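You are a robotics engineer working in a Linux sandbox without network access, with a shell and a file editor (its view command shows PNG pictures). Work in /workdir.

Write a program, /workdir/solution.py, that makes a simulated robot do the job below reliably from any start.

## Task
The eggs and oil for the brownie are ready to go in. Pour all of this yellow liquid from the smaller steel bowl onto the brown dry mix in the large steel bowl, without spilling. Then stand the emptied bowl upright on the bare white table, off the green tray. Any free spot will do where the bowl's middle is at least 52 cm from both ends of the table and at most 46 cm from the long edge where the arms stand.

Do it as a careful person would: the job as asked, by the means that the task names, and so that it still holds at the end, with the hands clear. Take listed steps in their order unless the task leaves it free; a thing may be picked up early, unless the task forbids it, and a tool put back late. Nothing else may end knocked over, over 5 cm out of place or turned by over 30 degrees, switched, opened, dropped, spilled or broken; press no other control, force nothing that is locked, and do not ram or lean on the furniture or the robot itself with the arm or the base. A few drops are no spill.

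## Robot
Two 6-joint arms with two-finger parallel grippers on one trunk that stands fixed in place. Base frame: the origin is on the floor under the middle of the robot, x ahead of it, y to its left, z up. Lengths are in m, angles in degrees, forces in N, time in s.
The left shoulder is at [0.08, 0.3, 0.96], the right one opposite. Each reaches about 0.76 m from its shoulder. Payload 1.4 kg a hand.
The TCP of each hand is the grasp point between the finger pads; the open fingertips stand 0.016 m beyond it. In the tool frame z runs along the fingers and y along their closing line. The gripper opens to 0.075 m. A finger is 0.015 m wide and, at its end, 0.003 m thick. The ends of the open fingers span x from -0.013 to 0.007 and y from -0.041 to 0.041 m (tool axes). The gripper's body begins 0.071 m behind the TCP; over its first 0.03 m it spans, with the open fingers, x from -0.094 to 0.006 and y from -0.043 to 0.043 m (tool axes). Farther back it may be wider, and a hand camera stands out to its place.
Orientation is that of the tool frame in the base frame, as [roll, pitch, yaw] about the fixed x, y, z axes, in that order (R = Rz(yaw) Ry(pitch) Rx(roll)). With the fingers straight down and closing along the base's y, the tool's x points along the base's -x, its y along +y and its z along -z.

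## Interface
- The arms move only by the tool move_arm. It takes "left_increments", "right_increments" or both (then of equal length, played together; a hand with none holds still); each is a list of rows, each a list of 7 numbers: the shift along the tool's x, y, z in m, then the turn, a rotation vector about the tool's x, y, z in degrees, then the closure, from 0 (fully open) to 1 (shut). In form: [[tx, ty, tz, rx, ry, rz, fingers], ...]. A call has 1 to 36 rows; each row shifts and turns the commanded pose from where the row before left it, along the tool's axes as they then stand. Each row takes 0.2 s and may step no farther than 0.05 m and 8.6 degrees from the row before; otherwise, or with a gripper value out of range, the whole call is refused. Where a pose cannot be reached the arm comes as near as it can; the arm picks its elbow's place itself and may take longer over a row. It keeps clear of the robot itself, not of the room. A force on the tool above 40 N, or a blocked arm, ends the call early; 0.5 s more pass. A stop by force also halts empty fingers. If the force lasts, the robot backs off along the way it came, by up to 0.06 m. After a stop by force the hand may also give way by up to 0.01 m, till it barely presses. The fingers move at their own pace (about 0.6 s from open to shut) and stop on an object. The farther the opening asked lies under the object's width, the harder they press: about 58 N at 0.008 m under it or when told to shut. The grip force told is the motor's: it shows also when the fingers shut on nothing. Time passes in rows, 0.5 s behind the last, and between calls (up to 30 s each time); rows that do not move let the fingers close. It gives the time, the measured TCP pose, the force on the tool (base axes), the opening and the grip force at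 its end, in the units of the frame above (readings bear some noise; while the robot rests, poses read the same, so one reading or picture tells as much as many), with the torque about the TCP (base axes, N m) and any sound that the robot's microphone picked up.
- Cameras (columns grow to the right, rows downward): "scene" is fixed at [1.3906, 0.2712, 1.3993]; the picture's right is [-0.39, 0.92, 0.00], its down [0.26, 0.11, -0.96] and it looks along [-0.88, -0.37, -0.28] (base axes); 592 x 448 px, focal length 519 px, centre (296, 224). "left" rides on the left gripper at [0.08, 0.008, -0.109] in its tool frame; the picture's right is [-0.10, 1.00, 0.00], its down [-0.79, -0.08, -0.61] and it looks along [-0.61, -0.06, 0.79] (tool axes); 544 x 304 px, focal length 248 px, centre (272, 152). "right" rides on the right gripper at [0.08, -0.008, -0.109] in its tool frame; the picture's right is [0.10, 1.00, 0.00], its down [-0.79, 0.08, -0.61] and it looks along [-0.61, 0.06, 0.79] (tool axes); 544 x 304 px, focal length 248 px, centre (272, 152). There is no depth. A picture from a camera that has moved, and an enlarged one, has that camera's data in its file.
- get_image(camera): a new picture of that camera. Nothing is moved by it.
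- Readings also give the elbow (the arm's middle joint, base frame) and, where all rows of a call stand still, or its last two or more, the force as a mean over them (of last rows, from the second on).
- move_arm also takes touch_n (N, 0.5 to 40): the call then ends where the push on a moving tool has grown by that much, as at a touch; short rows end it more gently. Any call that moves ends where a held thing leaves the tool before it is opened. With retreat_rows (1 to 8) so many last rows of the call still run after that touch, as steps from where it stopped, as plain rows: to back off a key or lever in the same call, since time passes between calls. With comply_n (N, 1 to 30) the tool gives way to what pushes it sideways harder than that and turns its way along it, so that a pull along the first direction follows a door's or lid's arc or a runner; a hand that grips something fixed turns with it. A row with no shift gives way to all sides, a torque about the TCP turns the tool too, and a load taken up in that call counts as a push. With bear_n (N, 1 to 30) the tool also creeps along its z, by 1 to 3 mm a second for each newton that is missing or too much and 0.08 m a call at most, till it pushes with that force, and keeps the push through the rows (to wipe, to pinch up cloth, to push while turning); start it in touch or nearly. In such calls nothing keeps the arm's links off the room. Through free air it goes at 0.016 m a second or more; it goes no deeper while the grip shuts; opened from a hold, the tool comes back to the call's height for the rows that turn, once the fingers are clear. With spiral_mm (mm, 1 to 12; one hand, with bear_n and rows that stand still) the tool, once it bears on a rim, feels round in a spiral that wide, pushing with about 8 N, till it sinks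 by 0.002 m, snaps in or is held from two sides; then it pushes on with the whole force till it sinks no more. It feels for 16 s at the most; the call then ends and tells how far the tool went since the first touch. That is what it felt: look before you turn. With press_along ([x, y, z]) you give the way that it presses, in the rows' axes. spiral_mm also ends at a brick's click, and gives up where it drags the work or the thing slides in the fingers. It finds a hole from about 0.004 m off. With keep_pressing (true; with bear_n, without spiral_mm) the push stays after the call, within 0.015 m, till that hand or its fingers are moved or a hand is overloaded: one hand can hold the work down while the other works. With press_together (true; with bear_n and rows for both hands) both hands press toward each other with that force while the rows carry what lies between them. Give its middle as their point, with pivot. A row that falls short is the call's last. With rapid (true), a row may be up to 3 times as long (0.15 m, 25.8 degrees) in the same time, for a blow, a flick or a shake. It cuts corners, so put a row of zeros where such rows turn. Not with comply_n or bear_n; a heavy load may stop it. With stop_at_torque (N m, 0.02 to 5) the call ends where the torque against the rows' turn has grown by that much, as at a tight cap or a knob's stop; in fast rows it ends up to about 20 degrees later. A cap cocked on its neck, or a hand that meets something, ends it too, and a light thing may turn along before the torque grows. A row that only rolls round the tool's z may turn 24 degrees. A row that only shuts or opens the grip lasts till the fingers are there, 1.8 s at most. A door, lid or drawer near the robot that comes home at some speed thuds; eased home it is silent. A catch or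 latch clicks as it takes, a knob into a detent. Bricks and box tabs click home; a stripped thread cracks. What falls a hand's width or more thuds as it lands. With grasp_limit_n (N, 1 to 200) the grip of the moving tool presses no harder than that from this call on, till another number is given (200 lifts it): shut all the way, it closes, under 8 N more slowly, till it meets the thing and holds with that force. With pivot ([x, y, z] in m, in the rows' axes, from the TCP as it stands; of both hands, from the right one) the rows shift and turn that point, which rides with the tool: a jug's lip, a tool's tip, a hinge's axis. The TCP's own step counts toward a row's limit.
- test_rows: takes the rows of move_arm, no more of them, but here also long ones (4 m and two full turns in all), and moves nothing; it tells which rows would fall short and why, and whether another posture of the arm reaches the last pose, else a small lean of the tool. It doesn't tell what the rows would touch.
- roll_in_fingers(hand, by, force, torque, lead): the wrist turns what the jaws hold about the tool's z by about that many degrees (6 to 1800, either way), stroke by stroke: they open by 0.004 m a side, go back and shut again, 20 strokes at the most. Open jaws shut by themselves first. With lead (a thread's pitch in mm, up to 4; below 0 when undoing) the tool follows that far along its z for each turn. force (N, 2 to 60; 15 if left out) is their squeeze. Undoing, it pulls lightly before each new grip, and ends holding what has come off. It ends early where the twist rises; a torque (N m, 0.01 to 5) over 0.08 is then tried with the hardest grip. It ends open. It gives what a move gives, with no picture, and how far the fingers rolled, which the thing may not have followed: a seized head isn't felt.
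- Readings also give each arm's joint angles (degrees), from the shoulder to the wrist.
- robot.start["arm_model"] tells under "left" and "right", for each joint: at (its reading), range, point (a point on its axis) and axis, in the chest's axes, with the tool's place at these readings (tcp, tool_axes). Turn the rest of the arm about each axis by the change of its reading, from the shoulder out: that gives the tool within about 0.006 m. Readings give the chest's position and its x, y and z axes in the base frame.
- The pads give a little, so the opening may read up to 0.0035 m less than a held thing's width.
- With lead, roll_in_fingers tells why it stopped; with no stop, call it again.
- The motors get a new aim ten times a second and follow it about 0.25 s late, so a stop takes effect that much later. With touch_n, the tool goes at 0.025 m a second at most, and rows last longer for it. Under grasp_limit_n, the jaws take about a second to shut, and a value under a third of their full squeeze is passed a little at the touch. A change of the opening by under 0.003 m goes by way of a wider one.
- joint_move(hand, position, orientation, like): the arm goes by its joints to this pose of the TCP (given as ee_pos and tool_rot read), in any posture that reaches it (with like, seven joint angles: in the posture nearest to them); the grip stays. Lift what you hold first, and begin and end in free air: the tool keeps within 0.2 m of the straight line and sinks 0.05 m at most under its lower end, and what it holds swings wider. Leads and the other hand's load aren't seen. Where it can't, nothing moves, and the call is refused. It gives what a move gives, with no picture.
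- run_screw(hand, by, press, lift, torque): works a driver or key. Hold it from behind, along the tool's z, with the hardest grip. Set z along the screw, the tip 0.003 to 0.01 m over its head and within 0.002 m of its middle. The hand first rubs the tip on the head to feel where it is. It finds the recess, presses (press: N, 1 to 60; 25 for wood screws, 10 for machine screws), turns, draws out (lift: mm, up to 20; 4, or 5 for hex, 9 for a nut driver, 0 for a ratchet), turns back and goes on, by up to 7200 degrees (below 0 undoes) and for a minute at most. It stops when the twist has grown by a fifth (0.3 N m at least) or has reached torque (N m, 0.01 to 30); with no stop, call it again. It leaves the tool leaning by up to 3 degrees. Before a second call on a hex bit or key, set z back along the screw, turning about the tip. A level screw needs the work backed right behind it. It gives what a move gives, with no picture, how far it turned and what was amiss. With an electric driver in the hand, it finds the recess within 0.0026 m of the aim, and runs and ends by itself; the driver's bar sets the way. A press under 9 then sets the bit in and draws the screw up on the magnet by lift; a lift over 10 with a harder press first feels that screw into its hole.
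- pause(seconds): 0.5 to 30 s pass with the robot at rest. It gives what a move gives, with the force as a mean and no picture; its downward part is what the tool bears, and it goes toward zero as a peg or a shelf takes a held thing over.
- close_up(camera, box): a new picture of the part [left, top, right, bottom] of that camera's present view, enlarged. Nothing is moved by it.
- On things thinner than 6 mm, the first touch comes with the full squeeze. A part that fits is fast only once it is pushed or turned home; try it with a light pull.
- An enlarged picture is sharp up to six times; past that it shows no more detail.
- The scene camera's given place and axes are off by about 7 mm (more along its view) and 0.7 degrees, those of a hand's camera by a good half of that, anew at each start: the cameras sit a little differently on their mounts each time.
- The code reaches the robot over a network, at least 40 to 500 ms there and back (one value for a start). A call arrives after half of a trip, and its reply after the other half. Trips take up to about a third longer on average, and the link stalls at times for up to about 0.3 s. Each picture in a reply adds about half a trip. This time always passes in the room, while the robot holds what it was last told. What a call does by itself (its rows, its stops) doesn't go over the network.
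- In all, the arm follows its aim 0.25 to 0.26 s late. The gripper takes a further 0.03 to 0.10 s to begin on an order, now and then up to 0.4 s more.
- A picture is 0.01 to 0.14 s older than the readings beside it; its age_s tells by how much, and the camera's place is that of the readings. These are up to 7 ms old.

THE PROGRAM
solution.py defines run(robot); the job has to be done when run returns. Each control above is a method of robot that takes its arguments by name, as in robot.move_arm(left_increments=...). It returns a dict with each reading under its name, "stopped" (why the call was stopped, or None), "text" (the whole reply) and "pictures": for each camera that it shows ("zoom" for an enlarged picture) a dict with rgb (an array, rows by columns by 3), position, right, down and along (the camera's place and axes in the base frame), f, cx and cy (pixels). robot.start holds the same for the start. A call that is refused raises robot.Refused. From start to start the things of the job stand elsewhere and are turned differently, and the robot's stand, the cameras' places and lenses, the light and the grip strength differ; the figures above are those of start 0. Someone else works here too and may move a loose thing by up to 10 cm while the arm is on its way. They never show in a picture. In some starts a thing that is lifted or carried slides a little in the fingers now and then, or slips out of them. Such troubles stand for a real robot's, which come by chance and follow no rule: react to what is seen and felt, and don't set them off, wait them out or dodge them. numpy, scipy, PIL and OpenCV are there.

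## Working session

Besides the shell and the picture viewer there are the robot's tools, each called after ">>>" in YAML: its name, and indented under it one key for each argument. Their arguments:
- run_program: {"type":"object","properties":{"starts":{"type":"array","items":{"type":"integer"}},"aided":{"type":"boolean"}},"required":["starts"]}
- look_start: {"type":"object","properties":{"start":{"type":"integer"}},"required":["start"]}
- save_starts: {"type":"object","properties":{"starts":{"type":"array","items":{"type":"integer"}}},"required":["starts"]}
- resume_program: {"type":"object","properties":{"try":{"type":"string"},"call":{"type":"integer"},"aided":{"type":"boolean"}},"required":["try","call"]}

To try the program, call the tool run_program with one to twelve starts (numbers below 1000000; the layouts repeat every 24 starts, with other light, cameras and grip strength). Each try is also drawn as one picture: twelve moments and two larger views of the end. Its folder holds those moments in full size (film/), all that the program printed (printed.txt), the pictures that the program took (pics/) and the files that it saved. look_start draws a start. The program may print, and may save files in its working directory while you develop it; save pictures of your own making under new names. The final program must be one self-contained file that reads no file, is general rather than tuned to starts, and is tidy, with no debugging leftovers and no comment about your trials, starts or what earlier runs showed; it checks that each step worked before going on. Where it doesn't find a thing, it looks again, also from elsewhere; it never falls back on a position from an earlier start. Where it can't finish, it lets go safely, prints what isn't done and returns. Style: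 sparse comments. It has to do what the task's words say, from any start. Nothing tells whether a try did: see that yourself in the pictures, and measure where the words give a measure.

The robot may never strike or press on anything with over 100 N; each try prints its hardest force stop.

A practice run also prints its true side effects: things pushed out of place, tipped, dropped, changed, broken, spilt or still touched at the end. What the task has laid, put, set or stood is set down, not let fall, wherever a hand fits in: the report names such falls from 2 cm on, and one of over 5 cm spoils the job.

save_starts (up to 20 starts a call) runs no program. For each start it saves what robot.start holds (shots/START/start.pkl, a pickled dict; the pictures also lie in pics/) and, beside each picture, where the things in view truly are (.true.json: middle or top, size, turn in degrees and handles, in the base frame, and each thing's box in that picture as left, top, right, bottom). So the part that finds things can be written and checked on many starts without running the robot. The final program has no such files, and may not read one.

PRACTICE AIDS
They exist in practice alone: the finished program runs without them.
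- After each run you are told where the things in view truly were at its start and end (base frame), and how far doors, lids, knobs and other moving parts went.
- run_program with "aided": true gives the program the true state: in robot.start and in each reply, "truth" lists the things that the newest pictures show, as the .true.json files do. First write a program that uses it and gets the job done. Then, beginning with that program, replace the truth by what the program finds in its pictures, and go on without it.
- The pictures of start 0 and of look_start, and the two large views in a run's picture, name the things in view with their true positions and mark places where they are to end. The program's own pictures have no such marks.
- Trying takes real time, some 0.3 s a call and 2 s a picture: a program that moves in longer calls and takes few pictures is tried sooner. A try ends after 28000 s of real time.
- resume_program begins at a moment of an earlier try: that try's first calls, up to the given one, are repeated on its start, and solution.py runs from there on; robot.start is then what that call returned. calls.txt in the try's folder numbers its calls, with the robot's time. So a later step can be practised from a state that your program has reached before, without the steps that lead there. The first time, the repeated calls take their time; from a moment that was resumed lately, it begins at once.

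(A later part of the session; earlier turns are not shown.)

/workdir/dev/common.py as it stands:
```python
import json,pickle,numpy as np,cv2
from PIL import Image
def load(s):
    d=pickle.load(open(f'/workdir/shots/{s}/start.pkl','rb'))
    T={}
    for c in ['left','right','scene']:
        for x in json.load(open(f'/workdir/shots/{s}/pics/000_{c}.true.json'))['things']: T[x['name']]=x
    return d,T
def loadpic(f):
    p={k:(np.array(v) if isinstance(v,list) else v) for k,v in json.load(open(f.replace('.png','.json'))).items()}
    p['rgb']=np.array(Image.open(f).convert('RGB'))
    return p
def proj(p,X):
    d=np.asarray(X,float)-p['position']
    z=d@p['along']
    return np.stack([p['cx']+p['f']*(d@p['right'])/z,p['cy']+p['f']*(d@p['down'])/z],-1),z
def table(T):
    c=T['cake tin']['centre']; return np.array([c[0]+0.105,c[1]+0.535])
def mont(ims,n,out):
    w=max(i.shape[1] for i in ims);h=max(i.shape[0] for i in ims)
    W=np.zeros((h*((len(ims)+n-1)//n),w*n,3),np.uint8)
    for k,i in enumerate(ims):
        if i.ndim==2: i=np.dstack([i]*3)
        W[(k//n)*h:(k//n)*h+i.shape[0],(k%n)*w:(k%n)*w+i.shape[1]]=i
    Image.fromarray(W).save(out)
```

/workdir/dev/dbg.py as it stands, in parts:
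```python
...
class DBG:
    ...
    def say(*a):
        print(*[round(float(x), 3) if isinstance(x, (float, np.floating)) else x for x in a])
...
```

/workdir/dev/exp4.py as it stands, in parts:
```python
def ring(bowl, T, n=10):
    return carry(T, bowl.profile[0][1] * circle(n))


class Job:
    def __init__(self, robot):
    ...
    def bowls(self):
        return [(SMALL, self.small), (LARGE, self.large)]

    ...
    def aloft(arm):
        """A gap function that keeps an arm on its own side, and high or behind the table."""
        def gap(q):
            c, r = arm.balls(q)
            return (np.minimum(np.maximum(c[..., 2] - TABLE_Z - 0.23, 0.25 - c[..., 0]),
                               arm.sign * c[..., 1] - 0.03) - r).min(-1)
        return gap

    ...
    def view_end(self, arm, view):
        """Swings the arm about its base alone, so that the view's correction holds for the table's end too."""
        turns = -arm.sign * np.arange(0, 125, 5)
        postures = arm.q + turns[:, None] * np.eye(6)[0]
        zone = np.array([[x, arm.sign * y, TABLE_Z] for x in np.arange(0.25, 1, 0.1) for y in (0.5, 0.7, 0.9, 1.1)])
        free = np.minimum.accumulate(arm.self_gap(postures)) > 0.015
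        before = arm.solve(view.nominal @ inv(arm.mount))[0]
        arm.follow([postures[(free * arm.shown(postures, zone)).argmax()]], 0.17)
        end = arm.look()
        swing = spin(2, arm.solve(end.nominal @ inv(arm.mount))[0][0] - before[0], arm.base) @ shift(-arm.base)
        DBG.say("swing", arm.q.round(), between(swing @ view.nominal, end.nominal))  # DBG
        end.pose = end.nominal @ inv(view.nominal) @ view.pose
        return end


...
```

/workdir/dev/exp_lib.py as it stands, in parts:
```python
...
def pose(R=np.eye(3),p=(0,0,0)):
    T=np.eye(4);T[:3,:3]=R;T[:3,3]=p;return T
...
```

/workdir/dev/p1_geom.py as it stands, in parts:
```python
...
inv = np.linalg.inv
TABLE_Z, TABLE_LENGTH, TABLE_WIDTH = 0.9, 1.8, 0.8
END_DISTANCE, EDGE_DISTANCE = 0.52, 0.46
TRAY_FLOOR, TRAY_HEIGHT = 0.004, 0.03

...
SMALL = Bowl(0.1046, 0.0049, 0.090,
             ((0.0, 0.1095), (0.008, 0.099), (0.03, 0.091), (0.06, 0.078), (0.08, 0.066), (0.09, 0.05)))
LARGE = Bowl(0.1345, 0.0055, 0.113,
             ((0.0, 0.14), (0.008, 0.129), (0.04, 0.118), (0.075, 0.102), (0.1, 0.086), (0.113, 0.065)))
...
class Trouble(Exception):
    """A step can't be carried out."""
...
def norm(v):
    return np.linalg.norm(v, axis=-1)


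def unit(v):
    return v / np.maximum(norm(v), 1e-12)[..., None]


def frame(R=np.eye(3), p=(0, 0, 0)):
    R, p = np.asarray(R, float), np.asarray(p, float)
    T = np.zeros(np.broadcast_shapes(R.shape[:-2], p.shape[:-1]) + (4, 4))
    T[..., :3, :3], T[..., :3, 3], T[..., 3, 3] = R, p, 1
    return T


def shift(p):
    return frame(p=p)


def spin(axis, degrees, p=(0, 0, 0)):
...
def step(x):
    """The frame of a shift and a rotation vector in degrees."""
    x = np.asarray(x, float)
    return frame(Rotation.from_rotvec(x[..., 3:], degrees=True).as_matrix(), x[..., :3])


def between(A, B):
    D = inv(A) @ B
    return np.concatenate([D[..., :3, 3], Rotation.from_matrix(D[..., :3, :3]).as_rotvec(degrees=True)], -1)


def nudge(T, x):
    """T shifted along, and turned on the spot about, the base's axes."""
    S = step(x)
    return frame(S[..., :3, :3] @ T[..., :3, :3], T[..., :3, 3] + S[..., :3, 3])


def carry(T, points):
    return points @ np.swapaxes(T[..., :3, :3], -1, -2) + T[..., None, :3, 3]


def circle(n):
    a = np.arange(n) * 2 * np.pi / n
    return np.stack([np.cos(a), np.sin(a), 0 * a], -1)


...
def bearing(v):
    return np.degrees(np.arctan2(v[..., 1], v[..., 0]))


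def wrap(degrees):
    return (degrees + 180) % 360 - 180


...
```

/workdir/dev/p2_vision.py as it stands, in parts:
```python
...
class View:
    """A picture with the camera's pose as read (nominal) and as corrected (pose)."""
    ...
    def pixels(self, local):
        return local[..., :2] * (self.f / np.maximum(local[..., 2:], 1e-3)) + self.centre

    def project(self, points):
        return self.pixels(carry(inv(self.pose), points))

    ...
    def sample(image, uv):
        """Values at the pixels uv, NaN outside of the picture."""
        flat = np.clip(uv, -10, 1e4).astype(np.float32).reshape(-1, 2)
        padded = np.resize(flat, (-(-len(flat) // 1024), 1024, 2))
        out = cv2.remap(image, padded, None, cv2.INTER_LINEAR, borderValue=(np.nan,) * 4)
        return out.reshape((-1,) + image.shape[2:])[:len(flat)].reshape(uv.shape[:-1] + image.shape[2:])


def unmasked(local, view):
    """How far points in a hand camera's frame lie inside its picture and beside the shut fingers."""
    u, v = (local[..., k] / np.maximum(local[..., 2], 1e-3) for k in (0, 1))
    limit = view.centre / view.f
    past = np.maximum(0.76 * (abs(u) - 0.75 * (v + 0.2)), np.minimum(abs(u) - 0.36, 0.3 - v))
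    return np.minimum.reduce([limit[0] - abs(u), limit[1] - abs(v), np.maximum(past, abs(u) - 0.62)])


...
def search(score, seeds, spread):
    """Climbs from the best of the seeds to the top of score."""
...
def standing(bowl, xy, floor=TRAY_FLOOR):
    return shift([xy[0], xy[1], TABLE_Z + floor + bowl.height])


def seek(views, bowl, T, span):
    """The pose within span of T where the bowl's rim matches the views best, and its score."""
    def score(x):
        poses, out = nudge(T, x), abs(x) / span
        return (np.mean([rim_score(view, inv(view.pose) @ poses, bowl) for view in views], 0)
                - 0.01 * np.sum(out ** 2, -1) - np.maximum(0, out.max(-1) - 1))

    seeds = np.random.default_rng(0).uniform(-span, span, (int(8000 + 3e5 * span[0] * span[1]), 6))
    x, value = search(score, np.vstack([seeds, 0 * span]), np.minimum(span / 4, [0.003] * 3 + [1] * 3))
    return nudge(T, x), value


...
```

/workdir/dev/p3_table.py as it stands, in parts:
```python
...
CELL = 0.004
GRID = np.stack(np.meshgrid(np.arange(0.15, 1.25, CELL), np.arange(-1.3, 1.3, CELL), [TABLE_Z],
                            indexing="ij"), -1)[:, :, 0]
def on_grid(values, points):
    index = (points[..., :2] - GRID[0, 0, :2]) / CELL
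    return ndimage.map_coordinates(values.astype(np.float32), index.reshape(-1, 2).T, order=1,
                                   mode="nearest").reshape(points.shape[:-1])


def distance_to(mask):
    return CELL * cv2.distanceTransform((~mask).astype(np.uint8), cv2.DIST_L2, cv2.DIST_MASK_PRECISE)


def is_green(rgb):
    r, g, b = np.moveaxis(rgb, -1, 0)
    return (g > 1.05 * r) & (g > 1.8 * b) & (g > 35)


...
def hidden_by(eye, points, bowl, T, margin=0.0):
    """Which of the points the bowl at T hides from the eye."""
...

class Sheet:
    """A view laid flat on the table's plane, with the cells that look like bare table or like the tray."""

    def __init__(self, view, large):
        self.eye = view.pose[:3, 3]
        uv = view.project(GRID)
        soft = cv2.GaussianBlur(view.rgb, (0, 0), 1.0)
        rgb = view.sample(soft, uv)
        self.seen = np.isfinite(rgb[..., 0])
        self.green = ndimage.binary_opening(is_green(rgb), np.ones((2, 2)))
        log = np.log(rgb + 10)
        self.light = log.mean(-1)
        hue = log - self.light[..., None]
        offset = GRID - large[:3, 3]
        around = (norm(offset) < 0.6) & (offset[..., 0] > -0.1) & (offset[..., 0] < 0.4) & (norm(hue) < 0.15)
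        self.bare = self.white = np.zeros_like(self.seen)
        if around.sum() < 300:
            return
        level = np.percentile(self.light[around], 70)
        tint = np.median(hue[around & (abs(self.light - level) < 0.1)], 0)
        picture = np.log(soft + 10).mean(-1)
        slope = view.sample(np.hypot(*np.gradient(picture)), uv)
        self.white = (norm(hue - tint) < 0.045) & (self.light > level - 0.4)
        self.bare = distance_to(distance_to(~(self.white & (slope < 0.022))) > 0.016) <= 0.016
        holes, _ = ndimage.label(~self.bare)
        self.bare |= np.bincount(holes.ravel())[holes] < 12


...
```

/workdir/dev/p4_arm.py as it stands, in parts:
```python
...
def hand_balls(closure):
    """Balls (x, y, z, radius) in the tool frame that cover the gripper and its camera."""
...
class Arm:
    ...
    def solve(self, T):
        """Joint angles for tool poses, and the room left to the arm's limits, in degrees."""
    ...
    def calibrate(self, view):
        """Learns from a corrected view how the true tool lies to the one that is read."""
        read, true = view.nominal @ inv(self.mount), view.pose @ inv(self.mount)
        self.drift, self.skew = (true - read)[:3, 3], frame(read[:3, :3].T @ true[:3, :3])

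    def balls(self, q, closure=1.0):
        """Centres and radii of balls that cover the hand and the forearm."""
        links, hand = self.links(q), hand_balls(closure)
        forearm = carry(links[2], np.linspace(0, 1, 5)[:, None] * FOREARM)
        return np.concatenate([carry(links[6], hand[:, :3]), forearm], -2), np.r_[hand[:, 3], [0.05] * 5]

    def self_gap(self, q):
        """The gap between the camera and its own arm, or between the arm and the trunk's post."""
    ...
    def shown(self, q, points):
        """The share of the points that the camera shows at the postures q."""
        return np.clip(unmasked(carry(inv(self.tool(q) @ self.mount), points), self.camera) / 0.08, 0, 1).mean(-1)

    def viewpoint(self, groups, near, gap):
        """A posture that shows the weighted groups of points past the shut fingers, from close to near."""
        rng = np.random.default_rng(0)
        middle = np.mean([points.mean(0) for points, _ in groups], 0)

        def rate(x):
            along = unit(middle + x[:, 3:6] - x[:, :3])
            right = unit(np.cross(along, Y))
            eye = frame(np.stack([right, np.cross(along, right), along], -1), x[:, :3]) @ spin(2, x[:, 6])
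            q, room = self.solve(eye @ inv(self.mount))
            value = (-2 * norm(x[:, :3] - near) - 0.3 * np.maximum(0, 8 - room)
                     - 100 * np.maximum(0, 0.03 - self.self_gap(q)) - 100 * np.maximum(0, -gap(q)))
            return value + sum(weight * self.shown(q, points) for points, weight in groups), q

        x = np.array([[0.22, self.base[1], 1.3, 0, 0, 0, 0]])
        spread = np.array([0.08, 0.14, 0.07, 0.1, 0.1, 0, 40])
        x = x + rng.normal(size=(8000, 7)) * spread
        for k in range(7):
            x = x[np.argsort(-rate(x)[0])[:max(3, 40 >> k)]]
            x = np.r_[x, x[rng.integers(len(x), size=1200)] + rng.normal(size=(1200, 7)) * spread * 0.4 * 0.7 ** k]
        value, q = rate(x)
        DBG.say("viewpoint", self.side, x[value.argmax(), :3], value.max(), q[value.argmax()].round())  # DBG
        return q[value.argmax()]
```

View /tmp/m.png

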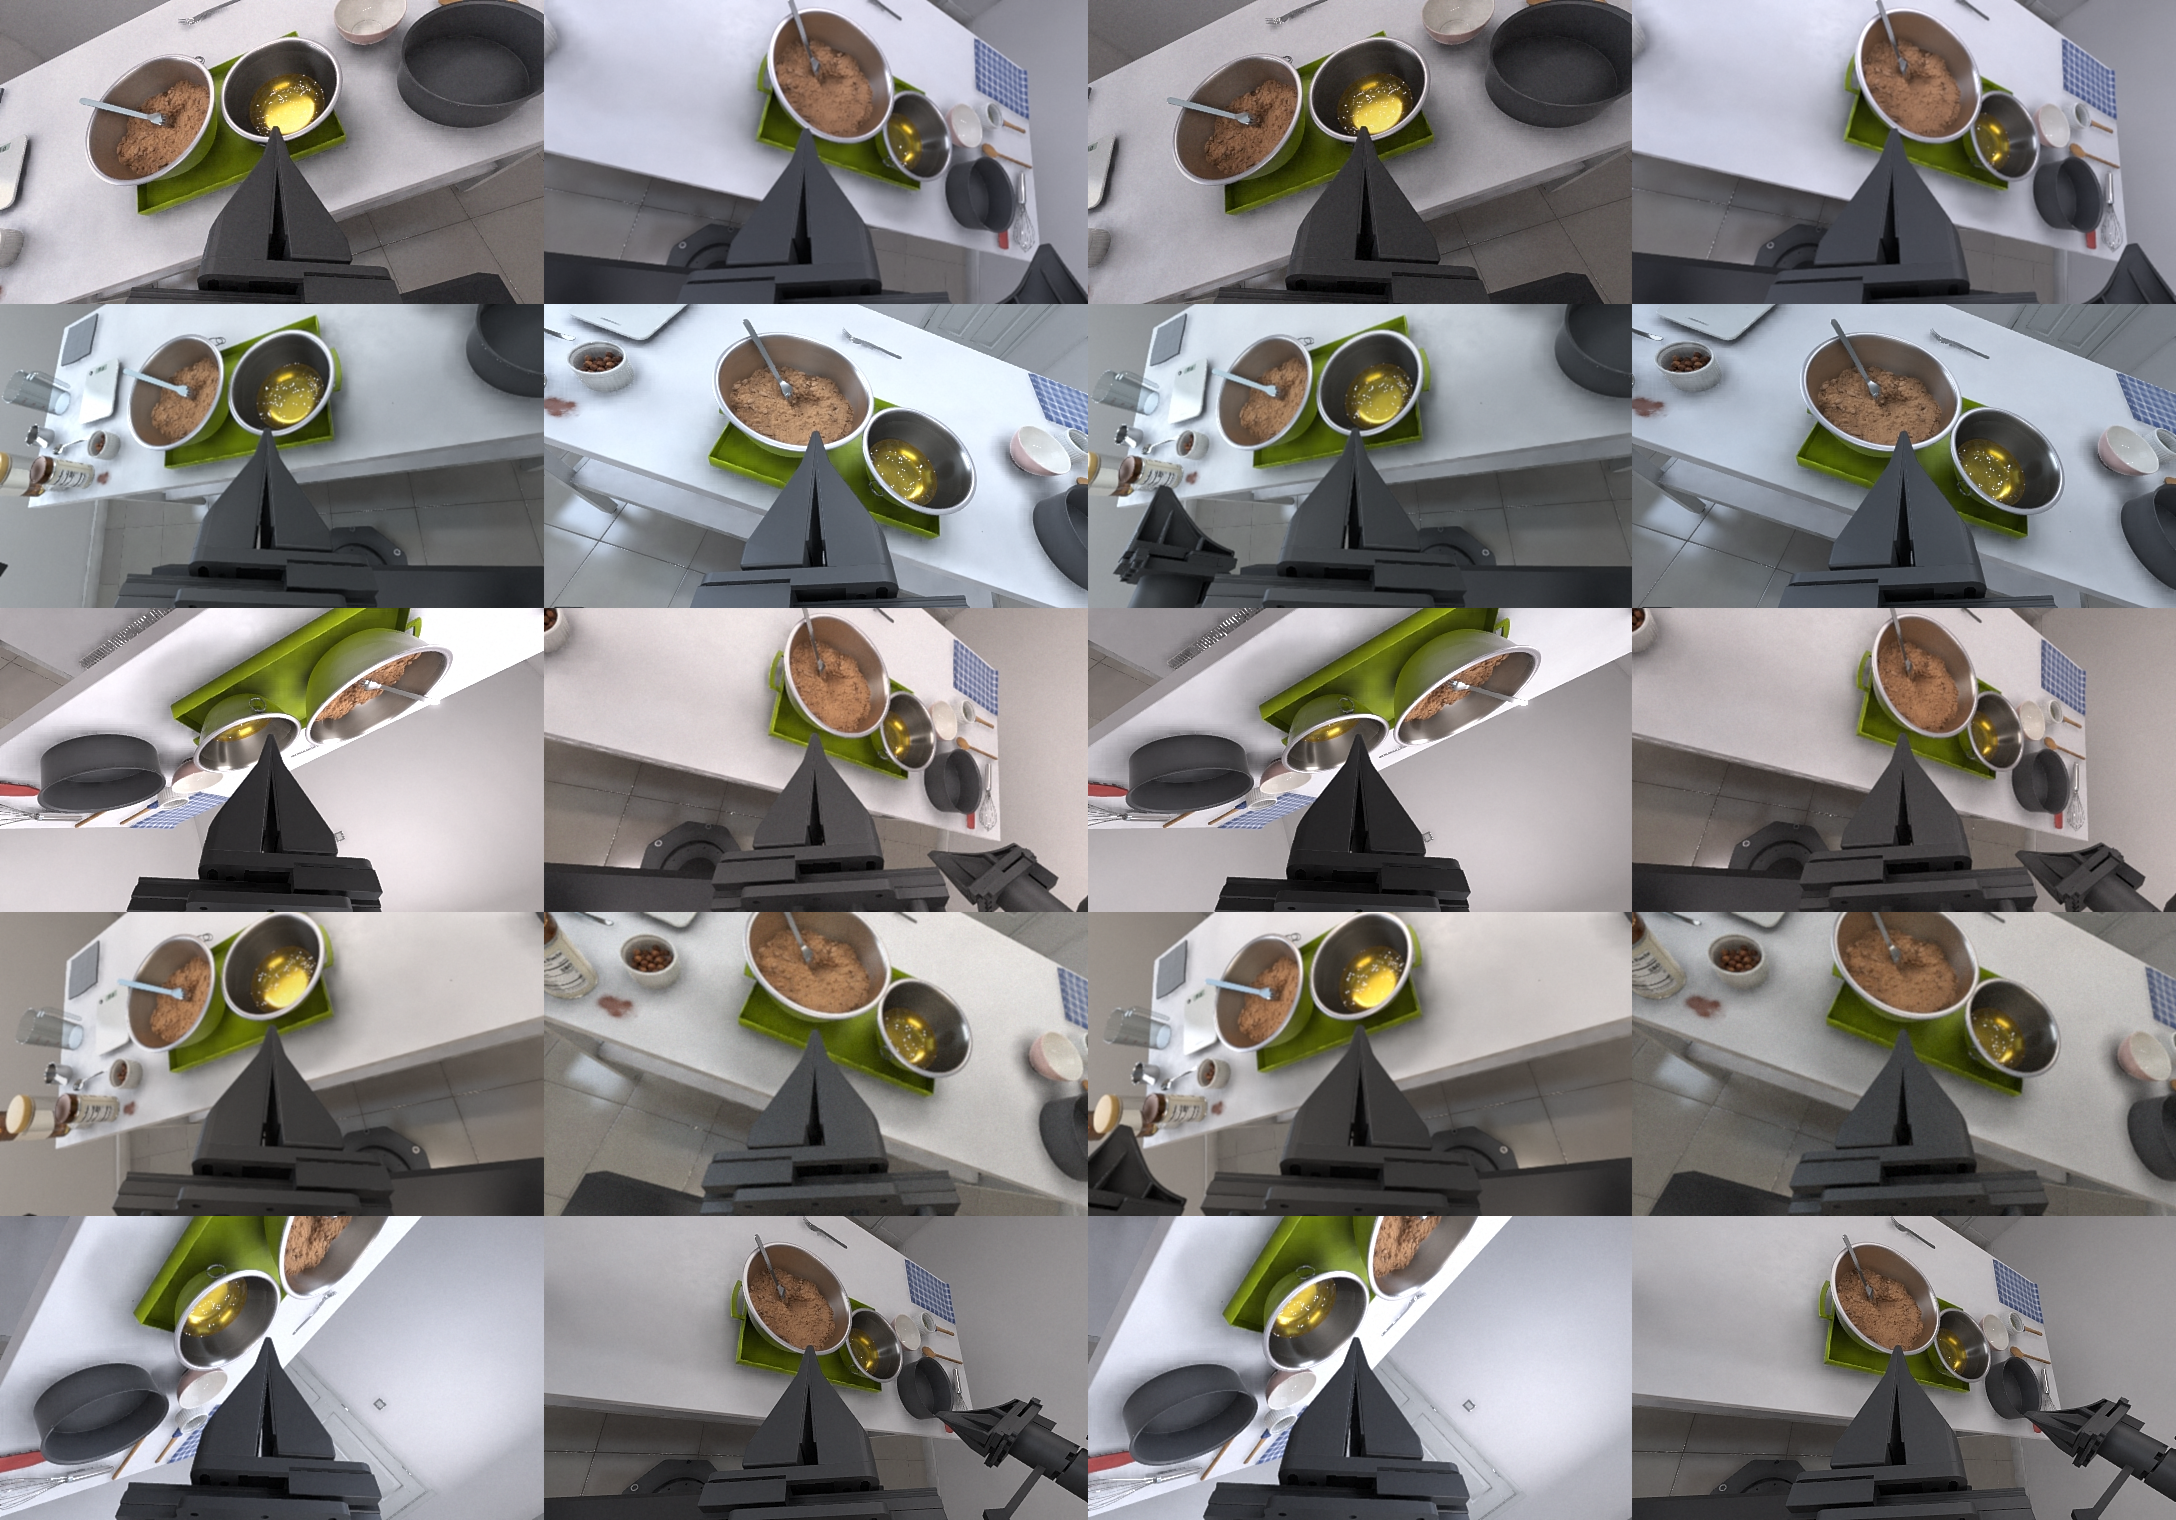

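```bash
cd /workdir/dev && cat > t4.py <<'E'
from common import *
import time,glob,os,sys
exec(open('p1_geom.py').read()+open('dbg.py').read()+open('p2_vision.py').read()+open('p3_table.py').read())
def mk(d):
    v=View.__new__(View);v.__dict__.update(d);return v
ims=[]
for f in sorted(glob.glob('../runs/007*/log.pkl')):
    log=pickle.load(open(f,'rb'));s=int(f.split('start')[1].split('/')[0]);T=load(s%24)[1];t=table(T)
    e=[e for e in log if e['kind']=='survey'][0]
    off=e['large'][:2,3]-T['large mixing bowl']['centre'][:2];t=t+off
    for k,d in enumerate(e['views'][:2]):
        v=mk(d);sg=1 if k==0 else -1
        P=np.stack(np.meshgrid(t[0]+np.arange(-.36,.64,.003),t[1]+sg*np.arange(.6,1.2,.003),[.9]),-1)[:,:,0]
        im=np.nan_to_num(v.sample(v.rgb,v.project(P)));im[100,::6]=[255,0,0];im[::6,33]=[255,0,0];im[::6,300]=[255,0,0]
        ims.append(im.astype('u1'))
mont(ims,5,'/tmp/a.png')
E
python3 t4.py
```

```text
(no output)
```

View /tmp/a.png

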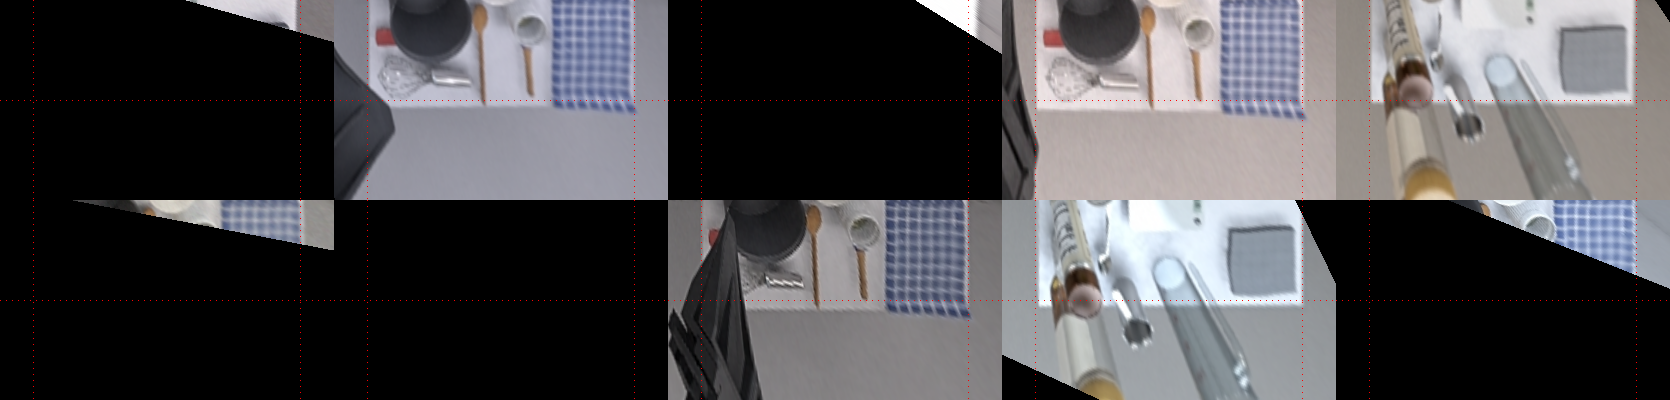

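```bash
cd /workdir/dev && python3 - <<'E'
s=open('p4_arm.py').read()
a=s.index('    def viewpoint(')
s=s[:a]+'''    def viewpoint(self, groups, near, gap):
        """A posture that shows the weighted groups of points past the shut fingers, from close to near."""
        middle = np.mean([points.mean(0) for points, _ in groups], 0)

        def posture(x):
            along = unit(middle + x[..., 3:6] - x[..., :3])
            right = unit(np.cross(along, Y))
            eye = frame(np.stack([right, np.cross(along, right), along], -1), x[..., :3]) @ spin(2, x[..., 6])
            return self.solve(eye @ inv(self.mount))

        def rate(x):
            q, room = posture(x)
            short = np.maximum(0, [0.003 * (8 - room), 0.03 - self.self_gap(q), 0.01 - gap(q)]).sum(0)
            return (sum(weight * self.shown(q, points) for points, weight in groups)
                    - norm((x[:, :3] - near) * [2, 2, 5]) - 60 * short)

        spread = np.array([0.07, 0.1, 0.06, 0.1, 0.1, 0, 30])
        x = np.random.default_rng(0).normal(size=(60000, 7)) * spread + [0.22, 0.8 * self.base[1], 1.35, 0, 0, 0, 0]
        x[:, 6] = np.linspace(-180, 180, len(x))
        best, value = search(rate, x[posture(x)[1] > 3][:8000], spread / 3)
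        DBG.say("viewpoint", self.side, best[:3], value, posture(best)[0].round())  # DBG
        return posture(best)[0]


'''
open('p4_arm.py','w').write(s)
s=open('exp4.py').read()
s=s.replace('turns = -arm.sign','turns = arm.sign').replace('np.arange(0, 125, 5)','np.arange(0, 150, 5)')
open('exp4.py','w').write(s)
E
cat > t5.py <<'E'
from common import *
exec(open('p1_geom.py').read()+open('dbg.py').read()+open('p2_vision.py').read()+open('p4_arm.py').read()+open('exp4.py').read())
class R: pass
for s in (0,3,7,11,12,17,22):
    r=R();r.start,T=load(s);job=Job(r)
    job.small,job.large=[standing(b,T[n+' mixing bowl']['centre']) for b,n in((SMALL,'small'),(LARGE,'large'))]
    rims = [(ring(*item), 1) for item in job.bowls()]
    for arm in job.arms:
        t0=time.time()
        outermost = max((arm.sign * points[:, 1]).max() for points, _ in rims)
        zone = np.array([0.47, arm.sign * min(outermost + 0.11, 0.42), TABLE_Z])
        groups = rims + [(np.r_[zone + 0.17 * circle(10), zone + 0.08 * circle(10)], 3)]
        q=arm.viewpoint(groups, zone + [0, 0, 0.45], job.aloft(arm))
        turns = arm.sign * np.arange(0, 150, 15);P=q+turns[:,None]*np.eye(6)[0]
        zone = np.array([[x, arm.sign * y, TABLE_Z] for x in np.arange(0.25, 1, 0.1) for y in (0.5, 0.7, 0.9, 1.1)])
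        print('    ',arm.shown(P,zone).round(1),arm.self_gap(P).min().round(2),round(time.time()-t0,1))
E
python3 t5.py
```

```text
viewpoint right [ 0.235 -0.218  1.355] 4.225 [  62.  -28.   95.   74.  -49. -110.]
     [0.1 0.2 0.3 0.4 0.5 0.7 0.8 0.6 0.3 0.2] 0.07 0.2
viewpoint left [0.232 0.228 1.376] 4.289 [-63. -27.  88.  76.  46. 110.]
     [0.1 0.1 0.3 0.4 0.5 0.7 0.7 0.6 0.4 0.2] 0.07 0.2
viewpoint right [ 0.227 -0.2    1.326] 4.164 [  67.  -30.  104.   71.  -52. -110.]
     [0.1 0.2 0.3 0.4 0.4 0.6 0.7 0.5 0.3 0.1] 0.06 0.2
viewpoint left [0.255 0.161 1.356] 4.265 [-66. -18.  88.  75.  47. 110.]
     [0.1 0.1 0.2 0.4 0.4 0.6 0.7 0.6 0.3 0.2] 0.07 0.2
viewpoint right [ 0.219 -0.181  1.364] 4.337 [  74.  -27.   92.   71.  -46. -110.]
     [0.  0.1 0.1 0.3 0.5 0.5 0.7 0.7 0.6 0.4] 0.07 0.2
viewpoint left [0.21  0.249 1.324] 4.064 [-63. -39. 111.  65.  58. 110.]
     [0.1 0.3 0.4 0.5 0.7 0.8 0.7 0.4 0.2 0.1] 0.06 0.2
viewpoint right [ 0.234 -0.234  1.354] 4.238 [  58.  -29.   98.   69.  -54. -109.]
     [0.1 0.3 0.4 0.5 0.6 0.8 0.7 0.4 0.2 0.1] 0.06 0.2
viewpoint left [0.249 0.174 1.391] 4.293 [-67. -12.  72.  76.  46.  99.]
     [0.  0.  0.1 0.3 0.4 0.6 0.6 0.4 0.2 0.1] 0.07 0.2
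viewpoint right [ 0.256 -0.185  1.331] 4.201 [  61.  -22.   99.   72.  -52. -110.]
     [0.1 0.2 0.3 0.4 0.5 0.6 0.6 0.4 0.2 0.1] 0.06 0.2
viewpoint left [0.245 0.186 1.381] 4.294 [-66. -18.  81.  77.  46. 105.]
     [0.  0.1 0.2 0.4 0.4 0.6 0.7 0.6 0.4 0.2] 0.07 0.2
viewpoint right [ 0.278 -0.169  1.372] 4.34 [  60.  -13.   79.   72.  -41. -109.]
     [0.  0.1 0.2 0.3 0.4 0.6 0.7 0.6 0.4 0.1] 0.07 0.3
viewpoint left [0.199 0.295 1.343] 4.174 [-57. -42. 106.  67.  54. 110.]
     [0.1 0.3 0.5 0.6 0.7 0.8 0.6 0.5 0.2 0.1] 0.06 0.2
viewpoint right [ 0.236 -0.22   1.341] 4.22 [  61.  -29.  101.   71.  -53. -110.]
     [0.1 0.2 0.4 0.5 0.6 0.8 0.7 0.4 0.2 0.1] 0.06 0.3
viewpoint left [0.238 0.163 1.392] 4.288 [-71. -13.  74.  76.  47. 102.]
     [0.  0.  0.1 0.3 0.4 0.6 0.7 0.6 0.4 0.2] 0.07 0.2
```

```bash
cd /workdir/dev && cat > t6.py <<'E'
from common import *
exec(open('p1_geom.py').read()+open('dbg.py').read()+open('p2_vision.py').read()+open('p4_arm.py').read()+open('exp4.py').read())
class R: pass
def grasp_pose(slant):
    lean=np.radians(35);t=np.radians(slant)
    down,out=-np.array([np.sin(lean),0,np.cos(lean)]),np.array([np.cos(lean),0,-np.sin(lean)])
    z,y=down*np.cos(t)+Y*np.sin(t),-np.sign(t)*out
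    return frame(np.c_[np.cross(y,z),y,z],SMALL.radius*X+0.028*down+0.009*np.sign(t)*Y)
r=R();r.start,T=load(0);job=Job(r)
S=standing(SMALL,T['small mixing bowl']['centre'])
for arm in job.arms:
  B=S@spin(2,bearing(S[:3,3]-arm.base)-130)
  for tau in(45,60):
    G=grasp_pose(tau)
    print(arm.side,tau,'balls',np.c_[carry(G,hand_balls(.25)[:,:3]),hand_balls(.25)[:,3]][[0,1,2,3,4,5,10,11]].round(3).tolist() if arm.sign<0 else '')
    for up,beta,back in((0,0,.11),(0,0,.06),(.0,10,.11),(0.01,15,.11),(0.02,20,.11),(0,20,.13),(0.02,30,.10)):
        P=shift(up*Z)@G@spin(1,beta,-back*Z);E=P@arm.mount
        uv=arm.camera.pixels(carry(inv(E),.11*circle(40)))
        print('   ',up,beta,back,E[:3,3],uv.min(0).round(),uv.max(0).round(),arm.solve(B@P)[0].round(),arm.solve(B@P)[1].round())
E
python3 t6.py
```

```text
right 45 balls [[0.112, 0.015, -0.042, 0.012], [0.063, 0.015, -0.007, 0.012], [0.134, 0.003, -0.014, 0.022], [0.082, 0.003, 0.023, 0.022], [0.154, -0.023, -0.004, 0.025], [0.084, -0.023, 0.045, 0.025], [0.118, -0.098, 0.019, 0.015], [0.101, -0.136, -0.005, 0.022]]
    0 0 0.11 [ 0.151 -0.203  0.054] [ 264. -105.] [530. 111.] [ -1. -27. 130.  23.   7.  40.] 45.0
    0 0 0.06 [ 0.131 -0.168  0.025] [ 262. -135.] [637. 139.] [  0. -17. 130.  12.   6.  41.] 45.0
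    0.0 10 0.11 [ 0.165 -0.197  0.073] [262. -66.] [488. 134.] [ -5. -20. 121.  33.  16.  36.] 54.0
    0.01 15 0.11 [ 0.171 -0.193  0.092] [256. -59.] [461. 138.] [ -7. -16. 114.  40.  20.  33.] 48.0
    0.02 20 0.11 [ 0.177 -0.188  0.111] [250. -49.] [438. 144.] [ -8. -11. 107.  48.  23.  30.] 40.0
    0 20 0.13 [ 0.185 -0.202  0.103] [261. -23.] [441. 151.] [ -9. -15. 112.  47.  24.  29.] 41.0
    0.02 30 0.1 [ 0.184 -0.167  0.121] [248. -23.] [425. 170.] [-9. -1. 97. 58. 29. 25.] 30.0
right 60 balls [[0.113, 0.016, -0.041, 0.012], [0.064, 0.016, -0.006, 0.012], [0.133, -0.005, -0.016, 0.022], [0.08, -0.005, 0.021, 0.022], [0.149, -0.035, -0.012, 0.025], [0.078, -0.035, 0.037, 0.025], [0.101, -0.108, -0.005, 0.015], [0.079, -0.137, -0.036, 0.022]]
    0 0 0.11 [ 0.118 -0.222  0.007] [263. -78.] [565. 106.] [ 14. -37. 146.   6. -16.  47.] 29.0
    0 0 0.06 [ 0.104 -0.178 -0.014] [261. -95.] [708. 139.] [ 10. -23. 145.  -7. -13.  45.] 30.0
    0.0 10 0.11 [ 0.132 -0.222  0.026] [262. -49.] [520. 126.] [  7. -32. 139.  15.  -3.  45.] 36.0
    0.01 15 0.11 [ 0.138 -0.221  0.046] [256. -49.] [493. 128.] [  4. -30. 133.  22.   2.  43.] 42.0
    0.02 20 0.11 [ 0.145 -0.218  0.065] [249. -46.] [467. 132.] [  2. -26. 127.  29.   8.  41.] 48.0
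    0 20 0.13 [ 0.151 -0.235  0.053] [261. -12.] [463. 142.] [  2. -31. 132.  28.   7.  41.] 43.0
    0.02 30 0.1 [ 0.155 -0.202  0.079] [248. -25.] [451. 156.] [ -2. -17. 118.  37.  17.  36.] 51.0
left 45 balls 
    0 0 0.11 [ 0.139 -0.202  0.062] [ 269. -176.] [522. 111.] [-56.  11.  97.  17.  -0.  45.] 65.0
    0 0 0.06 [ 0.119 -0.167  0.033] [ 268. -252.] [643. 140.] [-56.  21.  91.  13.  -0.  45.] 56.0
    0.0 10 0.11 [ 0.153 -0.197  0.08 ] [ 270. -121.] [484. 132.] [-59.  17.  85.  30.   9.  42.] 49.0
    0.01 15 0.11 [ 0.159 -0.192  0.099] [ 263. -104.] [457. 138.] [-60.  21.  76.  39.  13.  41.] 38.0
    0.02 20 0.11 [ 0.165 -0.187  0.118] [257. -86.] [436. 143.] [-62.  26.  66.  49.  17.  39.] 26.0
    0 20 0.13 [ 0.173 -0.201  0.11 ] [272. -60.] [442. 150.] [-62.  21.  74.  46.  17.  39.] 35.0
    0.02 30 0.1 [ 0.172 -0.167  0.128] [258. -53.] [427. 169.] [-63.  41.  41.  68.  24.  34.] 7.0
left 60 balls 
    0 0 0.11 [ 0.106 -0.221  0.014] [ 270. -162.] [566. 107.] [-48.   6. 115.  -6. -18.  47.] 60.0
    0 0 0.06 [ 0.092 -0.177 -0.006] [ 269. -234.] [743. 142.] [-50.  17. 107.  -9. -16.  46.] 68.0
    0.0 10 0.11 [ 0.12  -0.221  0.033] [ 271. -113.] [519. 127.] [-52.   8. 107.   7.  -8.  47.] 68.0
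    0.01 15 0.11 [ 0.126 -0.22   0.053] [ 265. -105.] [490. 129.] [-53.  10. 101.  15.  -3.  47.] 71.0
    0.02 20 0.11 [ 0.133 -0.217  0.072] [258. -94.] [464. 133.] [-55.  12.  94.  23.   2.  46.] 60.0
    0 20 0.13 [ 0.139 -0.235  0.061] [273. -57.] [466. 142.] [-54.   8. 101.  20.   2.  46.] 68.0
    0.02 30 0.1 [ 0.143 -0.201  0.087] [259. -66.] [451. 157.] [-58.  20.  80.  36.  12.  43.] 42.0
```

```bash
cd /workdir/dev && cp p3_table.py old_p3.py && python3 - <<'E'
s=open('p3_table.py').read()
a=s.index('class Sheet:')
s=s[:a]+'''def block_gap(aside, above):
    """The distance from a block, given how far a point lies beside and above it."""
    return np.hypot(np.maximum(aside, 0), np.maximum(above, 0)) + np.minimum(np.maximum(aside, above), 0)


class Sheet:
    """A hand's view laid flat on the table's plane, with the cells that look like bare table or like the tray."""

    def __init__(self, view, bowls):
        self.eye = view.pose[:3, 3]
        local = carry(inv(view.pose), GRID)
        uv = view.pixels(local)
        self.hidden = np.any([hidden_by(self.eye, GRID, bowl, T, 0.003) for bowl, T in bowls], 0)
        self.shown = (unmasked(local, view) > 0) & ~self.hidden
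        self.seen = self.shown & (norm(GRID - self.eye) < 0.85)
        soft = cv2.GaussianBlur(view.rgb, (0, 0), 1.0)
        rgb = view.sample(soft, uv)
        self.green = ndimage.binary_opening(is_green(rgb) & self.seen, np.ones((2, 2)))
        log = np.log(rgb + 10)
        self.light = np.where(self.shown, log.mean(-1), np.nan)
        hue = log - self.light[..., None]
        grey = self.seen & (abs(GRID[..., 0] - 0.7) < 0.3) & (abs(GRID[..., 1]) < 0.7) & (norm(hue) < 0.15)
        self.bare = self.white = np.zeros_like(self.seen)
        if grey.sum() < 300:
            return
        level = np.percentile(self.light[grey], 75)
        tint = np.median(hue[grey & (abs(self.light - level) < 0.1)], 0)
        slope = view.sample(np.hypot(*np.gradient(np.log(soft + 10).mean(-1))), uv)
        self.white = (norm(hue - tint) < 0.045) & (self.light > level - 0.4)
        bare = distance_to(distance_to(~(self.white & (slope < 0.022))) > 0.016) <= 0.016
        holes, _ = ndimage.label(~bare)
        self.bare = self.seen & (bare | (np.bincount(holes.ravel())[holes] < 12))


def find_border(sheet, origin, inward, offsets, span, turns):
    """The table's border as a line across inward: (length seen, a point on it, its inward direction)."""
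    best = (0.0, None, None)
    for turn in turns:
        normal = spin(2, turn)[:3, :3] @ inward
        line = origin + offsets[:, None, None] * normal + span[:, None] * np.cross(Z, normal)
        sight = line - sheet.eye
        blur = np.maximum(0.005, 0.007 * (np.sum(sight * normal, -1) ** 2 + sight[..., 2] ** 2) / -sight[..., 2])
        reach = blur[..., None] * normal
        drop = on_grid(sheet.light, line + reach) - on_grid(sheet.light, line - reach)
        backed = on_grid(sheet.bare, line + 2 * reach) * on_grid(sheet.bare, line + 2 * reach + 0.015 * normal)
        lengths = np.nan_to_num(backed * np.tanh(np.maximum(drop, 0) / 0.15)).sum(1) * (span[1] - span[0])
        k = lengths.argmax()
        if lengths[k] > best[0]:
            top = np.flatnonzero((lengths > 0.8 * lengths[k]) & (abs(offsets - offsets[k]) < 0.03))
            best = (lengths[k], origin + offsets[top].mean() * normal, normal)
    return best


class Table:
    """Maps of the distance from the tray and from other things, and of the room to stand the small bowl."""

    def __init__(self, views, bowls):
        sheets = [Sheet(view, bowls) for view in views]
        large = bowls[1][1][:3, 3]
        _, point, inward = max((find_border(s, TABLE_Z * Z, X, np.arange(0.2, large[0] - 0.06, 0.002), np.arange(-0.7, 0.7, 0.01), np.arange(-4, 4.1, 0.5)) for s in sheets[:2]), key=lambda b: b[0])
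        depth = (GRID - point) @ inward
        from_ends = 0.9 - abs(GRID[..., 1] - DBG.table[1])
        top = (depth > 0) & (depth < TABLE_WIDTH) & (from_ends > 0)
        bare, green, seen, hidden = (np.any([getattr(sheet, name) for sheet in sheets[:2]], 0)
                                     for name in ("bare", "green", "seen", "hidden"))
        labels, _ = ndimage.label(distance_to((green & ~bare) | (hidden & ~seen)) < 0.015)
        tray = green & ~bare & (labels == labels.ravel()[norm(GRID - large).argmin()])
        self.tray = distance_to(tray | (hidden & ~seen))
        self.things = distance_to(top & ~bare & (self.tray > 0.03) & (depth > 0.02))
        self.room = np.minimum.reduce([self.tray - 0.078, self.things - 0.1, depth - 0.06,
                                       EDGE_DISTANCE - depth, from_ends - END_DISTANCE])

    def gap(self, points):
        height = points[..., 2] - TABLE_Z
        return np.minimum.reduce([height, block_gap(on_grid(self.tray, points), height - TRAY_HEIGHT),
                                  block_gap(on_grid(self.things, points), height - THING_HEIGHT)])


'''
open('p3_table.py','w').write(s)
s=open('p1_geom.py').read()
s=s.replace("TRAY_FLOOR, TRAY_HEIGHT = 0.004, 0.03","TRAY_FLOOR, TRAY_HEIGHT, THING_HEIGHT = 0.004, 0.03, 0.08")
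open('p1_geom.py','w').write(s)
s=open('p2_vision.py').read()
s=s.replace('''def seek(''','''def ring(bowl, T, n=10):
    return carry(T, bowl.profile[0][1] * circle(n))


def seek(''')
open('p2_vision.py','w').write(s)
s=open('p1_geom.py').read()
s=s.replace('''def nudge(''','''def glide(A, B, n=8):
    return A @ step(np.linspace(0, 1, n + 1)[1:, None] * between(A, B))


def nudge(''')
open('p1_geom.py','w').write(s)
E
cat > p5_plan.py <<'E'
# ---------------------------------------------------------------- planning

AJAR = 0.25
BACKED_OFF, INSPECT = shift(-0.075 * Z), spin(1, 26, -0.145 * Z)  # from the grasp, in the tool frame
POUR_ANGLES = np.linspace(22, 102, 9)
LIP_BACK, LIP_GAP = 0.03, 0.04

# The bowl's x axis points to the grasp; lip is the bearing from there to where the liquid leaves.
Pour = namedtuple("Pour", "lip first_heading last_heading")
Plan = namedtuple("Plan", "arm grasp pick pour spot")


def grasp_pose(slant):
    """The tool in the bowl's frame, pinching the wall under the flange and slanted along the rim."""
    wall, slant = spin(1, 35)[:3, :3], np.radians(slant)
    z, y = -wall[:, 2] * np.cos(slant) + Y * np.sin(slant), -np.sign(slant) * wall[:, 0]
    return frame(np.c_[np.cross(y, z), y, z], SMALL.radius * X - 0.028 * wall[:, 2] + 0.009 * np.sign(slant) * Y)


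def pour_pose(large, pour, angle):
    """The small bowl tipped by angle, its lip near the large bowl's middle and all of it above that one's rim."""
    share = (angle - POUR_ANGLES[0]) / np.ptp(POUR_ANGLES)
    heading = pour.first_heading + share * (pour.last_heading - pour.first_heading)
    depth, radius = np.array(SMALL.profile).T
    a = np.radians(angle)[..., None]
    below = (depth * np.cos(a) - (radius[0] - radius) * np.sin(a)).max(-1)
    return (spin(2, heading, large[:3, 3] + (below + LIP_GAP)[..., None] * Z) @ spin(1, angle, -LIP_BACK * X)
            @ spin(2, -pour.lip, -radius[0] * X))


def raised(T, large):
    """The small bowl upright above T, high enough to pass over the large one."""
    return spin(2, bearing(T[..., :3, 0]), T[..., :3, 3] * [1, 1, 0] + (large[2, 3] + LIP_GAP + SMALL.height) * Z)


def bowl_gap(points, bowl, T, extra=0.0):
    offset = points - T[:3, 3]
    return block_gap(norm(offset[..., :2]) - bowl.profile[0][1], offset[..., 2] - extra)


def spot_room(table, large, points):
    return np.minimum(on_grid(table.room, points), norm(points[..., :2] - large[:2, 3]) - 0.25)


def arm_gap(arm, q, table, large):
    centres, radii = arm.balls(q, AJAR)
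    centres = centres + arm.drift
    return (np.minimum(table.gap(centres), bowl_gap(centres, LARGE, large, 0.03)) - radii).min(-1)


def make_plan(arms, table, small, large, pouring, shunned):
    """The arm, grasp, pour and spot that leave the most room to the joints' limits and to things around."""
    def strain(arm, tools):
        q, room = arm.posture(tools)
        cost = np.full(room.shape[:-1], np.inf)
        ok = room.min(-1) > 1
        gap = np.minimum(arm_gap(arm, q[ok], table, large), arm.self_gap(q[ok])).min(-1)
        cost[ok] = np.exp(-room[ok].min(-1) / 8) + np.where(gap > -0.015, 0.5 * np.exp(-gap / 0.01), np.inf)
        return cost

    def handling(T, grasp):
        return np.stack([T @ grasp, T @ grasp @ BACKED_OFF, raised(T, large) @ grasp], -3)

    turns = np.arange(-180, 180, 10)
    picks = small @ spin(2, turns)
    shun = sum(np.exp(-(wrap(bearing(picks[:, :3, 0]) - a) / 15) ** 2) for a in shunned)
    cells = GRID[::3, ::3].reshape(-1, 3)
    room = spot_room(table, large, cells)
    if room.max() <= 0:
        raise Trouble("no free spot was seen on the table")
    side = 1 if small[1, 3] < large[1, 3] else -1
    lips, first, swing = (v.reshape(-1, 1) for v in np.meshgrid(-side * np.arange(90, 166, 15), turns, turns[13:24]))
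    pours = Pour(lips, first, first + swing)
    tipped = pour_pose(large, pours, POUR_ANGLES[::2])
    options = []
    for arm in arms:
        crowding = 2 * np.exp(-room / 0.012) + 0.3 * norm(cells - arm.base) ** 2
        usable = np.flatnonzero(room > 0)
        usable = usable[np.argsort(crowding[usable])[:400]]
        spots = spin(2, turns, cells[usable, None] + SMALL.height * Z).reshape(-1, 4, 4)
        for slant in (42, 54):
            grasp = grasp_pose(side * slant)
            costs = [strain(arm, np.concatenate([handling(picks, grasp), picks[:, None] @ grasp @ INSPECT], 1)) + shun,
                     strain(arm, tipped @ grasp) + abs(swing[:, 0]) / 2000,
                     strain(arm, handling(spots, grasp)) + np.repeat(crowding[usable], len(turns))]
            i, j, k = (cost.argmin() for cost in costs)
            pour = Pour(*(v[j, 0] for v in pours)) if pouring else None
            total = costs[0][i] + costs[2][k] + (costs[1][j] if pouring else 0)
            DBG.say("option", arm.side, slant, np.array([c.min() for c in costs]), bearing(picks[i, :3, 0]).round(), np.array(pour or 0), spots[k, :2, 3], bearing(spots[k, :3, 0]).round(), spot_room(table, large, spots[k, :3, 3]))  # DBG
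            options.append((total, Plan(arm, grasp, picks[i], pour, spots[k])))
    total, plan = min(options, key=lambda option: option[0])
    if not np.isfinite(total):
        raise Trouble("neither arm can reach through the whole job")
    return plan


E
cat > t7.py <<'E'
from common import *
import glob,sys
exec(''.join(open(f).read() for f in 'p1_geom.py dbg.py p2_vision.py p3_table.py p4_arm.py p5_plan.py'.split()))
def mk(d):
    v=View.__new__(View);v.__dict__.update(d);return v
class R: pass
ims=[]
for f in sorted(glob.glob('../runs/%s/log.pkl'%sys.argv[1])):
    log=pickle.load(open(f,'rb'));s=int(f.split('start')[1].split('/')[0]);T=load(s%24)[1];DBG.table=t=table(T)
    e=[e for e in log if e['kind']=='survey'][0];r=R();r.start=log[0]['start']
    V=[mk(d) for d in e['views']];B=[(SMALL,e['small']),(LARGE,e['large'])];t0=time.time()
    print(f)
    tb=Table(V,B);t1=time.time()
    arms=[Arm(r,'right'),Arm(r,'left')]
    for a,v in zip(arms,V): a.calibrate(v)
    im=np.nan_to_num(np.nanmax([v.sample(v.rgb,v.project(GRID)) for v in V[:2]],0));im[tb.things==0]*=[1,.6,.6];im[tb.tray==0]*=[.5,1,.5];im[tb.room>0]*=[.6,.8,1]
    try:
        p=make_plan(arms,tb,e['small'],e['large'],True,[]);print('  ->',p.arm.side,round(t1-t0,1),round(time.time()-t1,1))
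        px=lambda P:tuple(((P[:2]-GRID[0,0,:2])/CELL)[::-1].astype(int).tolist())
        im=np.ascontiguousarray(im)
        for P in(p.spot,p.pick): cv2.circle(im,px(P[:3,3]),int(.11/CELL),(0,0,255));cv2.line(im,px(P[:3,3]),px((P@p.grasp)[:3,3]),(0,0,255))
    except Trouble as x: print(x)
    ims.append(im.astype('u1')[:220,80:-80])
mont(ims,3,'/tmp/a.png')
E
python3 -W ignore t7.py '007*'
```

```text
../runs/007_start1/log.pkl
option right 42 [0.696 0.116 1.695] -130.0 [-120  110  160] [0.39  0.236] -90.0 0.026
option right 54 [1.265 0.041 0.88 ] -80.0 [-135  110  140] [0.402 0.248] -90.0 0.036
option left 42 [  inf 0.057 0.097] 180.0 [-120   50   90] [0.426 0.284] -140.0 0.055
option left 54 [  inf 0.021 0.093] 180.0 [-135   50   70] [0.426 0.284] -110.0 0.055
  -> right 1.2 0.3
../runs/007_start11/log.pkl
option right 42 [0.208 0.167 1.265] -140.0 [-120  100  120] [0.45  0.188] -110.0 0.022
option right 54 [0.32  0.036 0.63 ] -120.0 [-135   90  110] [0.462 0.2  ] -100.0 0.034
option left 42 [  inf 0.659 0.091] -180.0 [-120   40   40] [0.486 0.224] -140.0 0.058
option left 54 [  inf 0.138 0.093] -180.0 [-135   30   50] [0.486 0.224] -120.0 0.058
  -> right 1.2 0.2
../runs/007_start17/log.pkl
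option right 42 [1.133   inf 0.102] -130.0 [ -90 -180 -230] [ 0.474 -0.28 ] -140.0 0.05
option right 54 [1.476   inf 0.107] -120.0 [ -90 -180 -230] [ 0.474 -0.28 ] -150.0 0.05
option left 42 [  inf 0.048 2.244] -180.0 [-120   70  100] [ 0.426 -0.184] 170.0 0.002
option left 54 [  inf 0.02  1.124] -180.0 [-135   70   90] [ 0.438 -0.208] -180.0 0.014
neither arm can reach through the whole job
../runs/007_start22/log.pkl
option right 42 [0.188 0.068 0.696] -130.0 [-135   90  120] [0.414 0.188] -110.0 0.029
option right 54 [0.164 0.03  0.56 ] -130.0 [-150  100  100] [0.414 0.188] -110.0 0.029
option left 42 [  inf 0.174 0.14 ] 180.0 [-120   40   90] [0.438 0.2  ] -130.0 0.04
option left 54 [  inf 0.058 0.153] 180.0 [-135   50   70] [0.438 0.2  ] -120.0 0.04
  -> right 1.2 0.3
../runs/007_start7/log.pkl
option right 42 [0.186   inf 1.194] -130.0 [ -90 -180 -230] [ 0.438 -0.22 ] -130.0 0.007
option right 54 [0.192   inf 1.21 ] -70.0 [ -90 -180 -230] [ 0.438 -0.22 ] -140.0 0.007
option left 42 [0.288 0.016 1.687] -150.0 [-135   80   90] [ 0.438 -0.22 ] 160.0 0.007
option left 54 [0.276 0.005 1.408] -130.0 [-150   80   80] [ 0.438 -0.22 ] -180.0 0.007
  -> left 1.0 0.1
```

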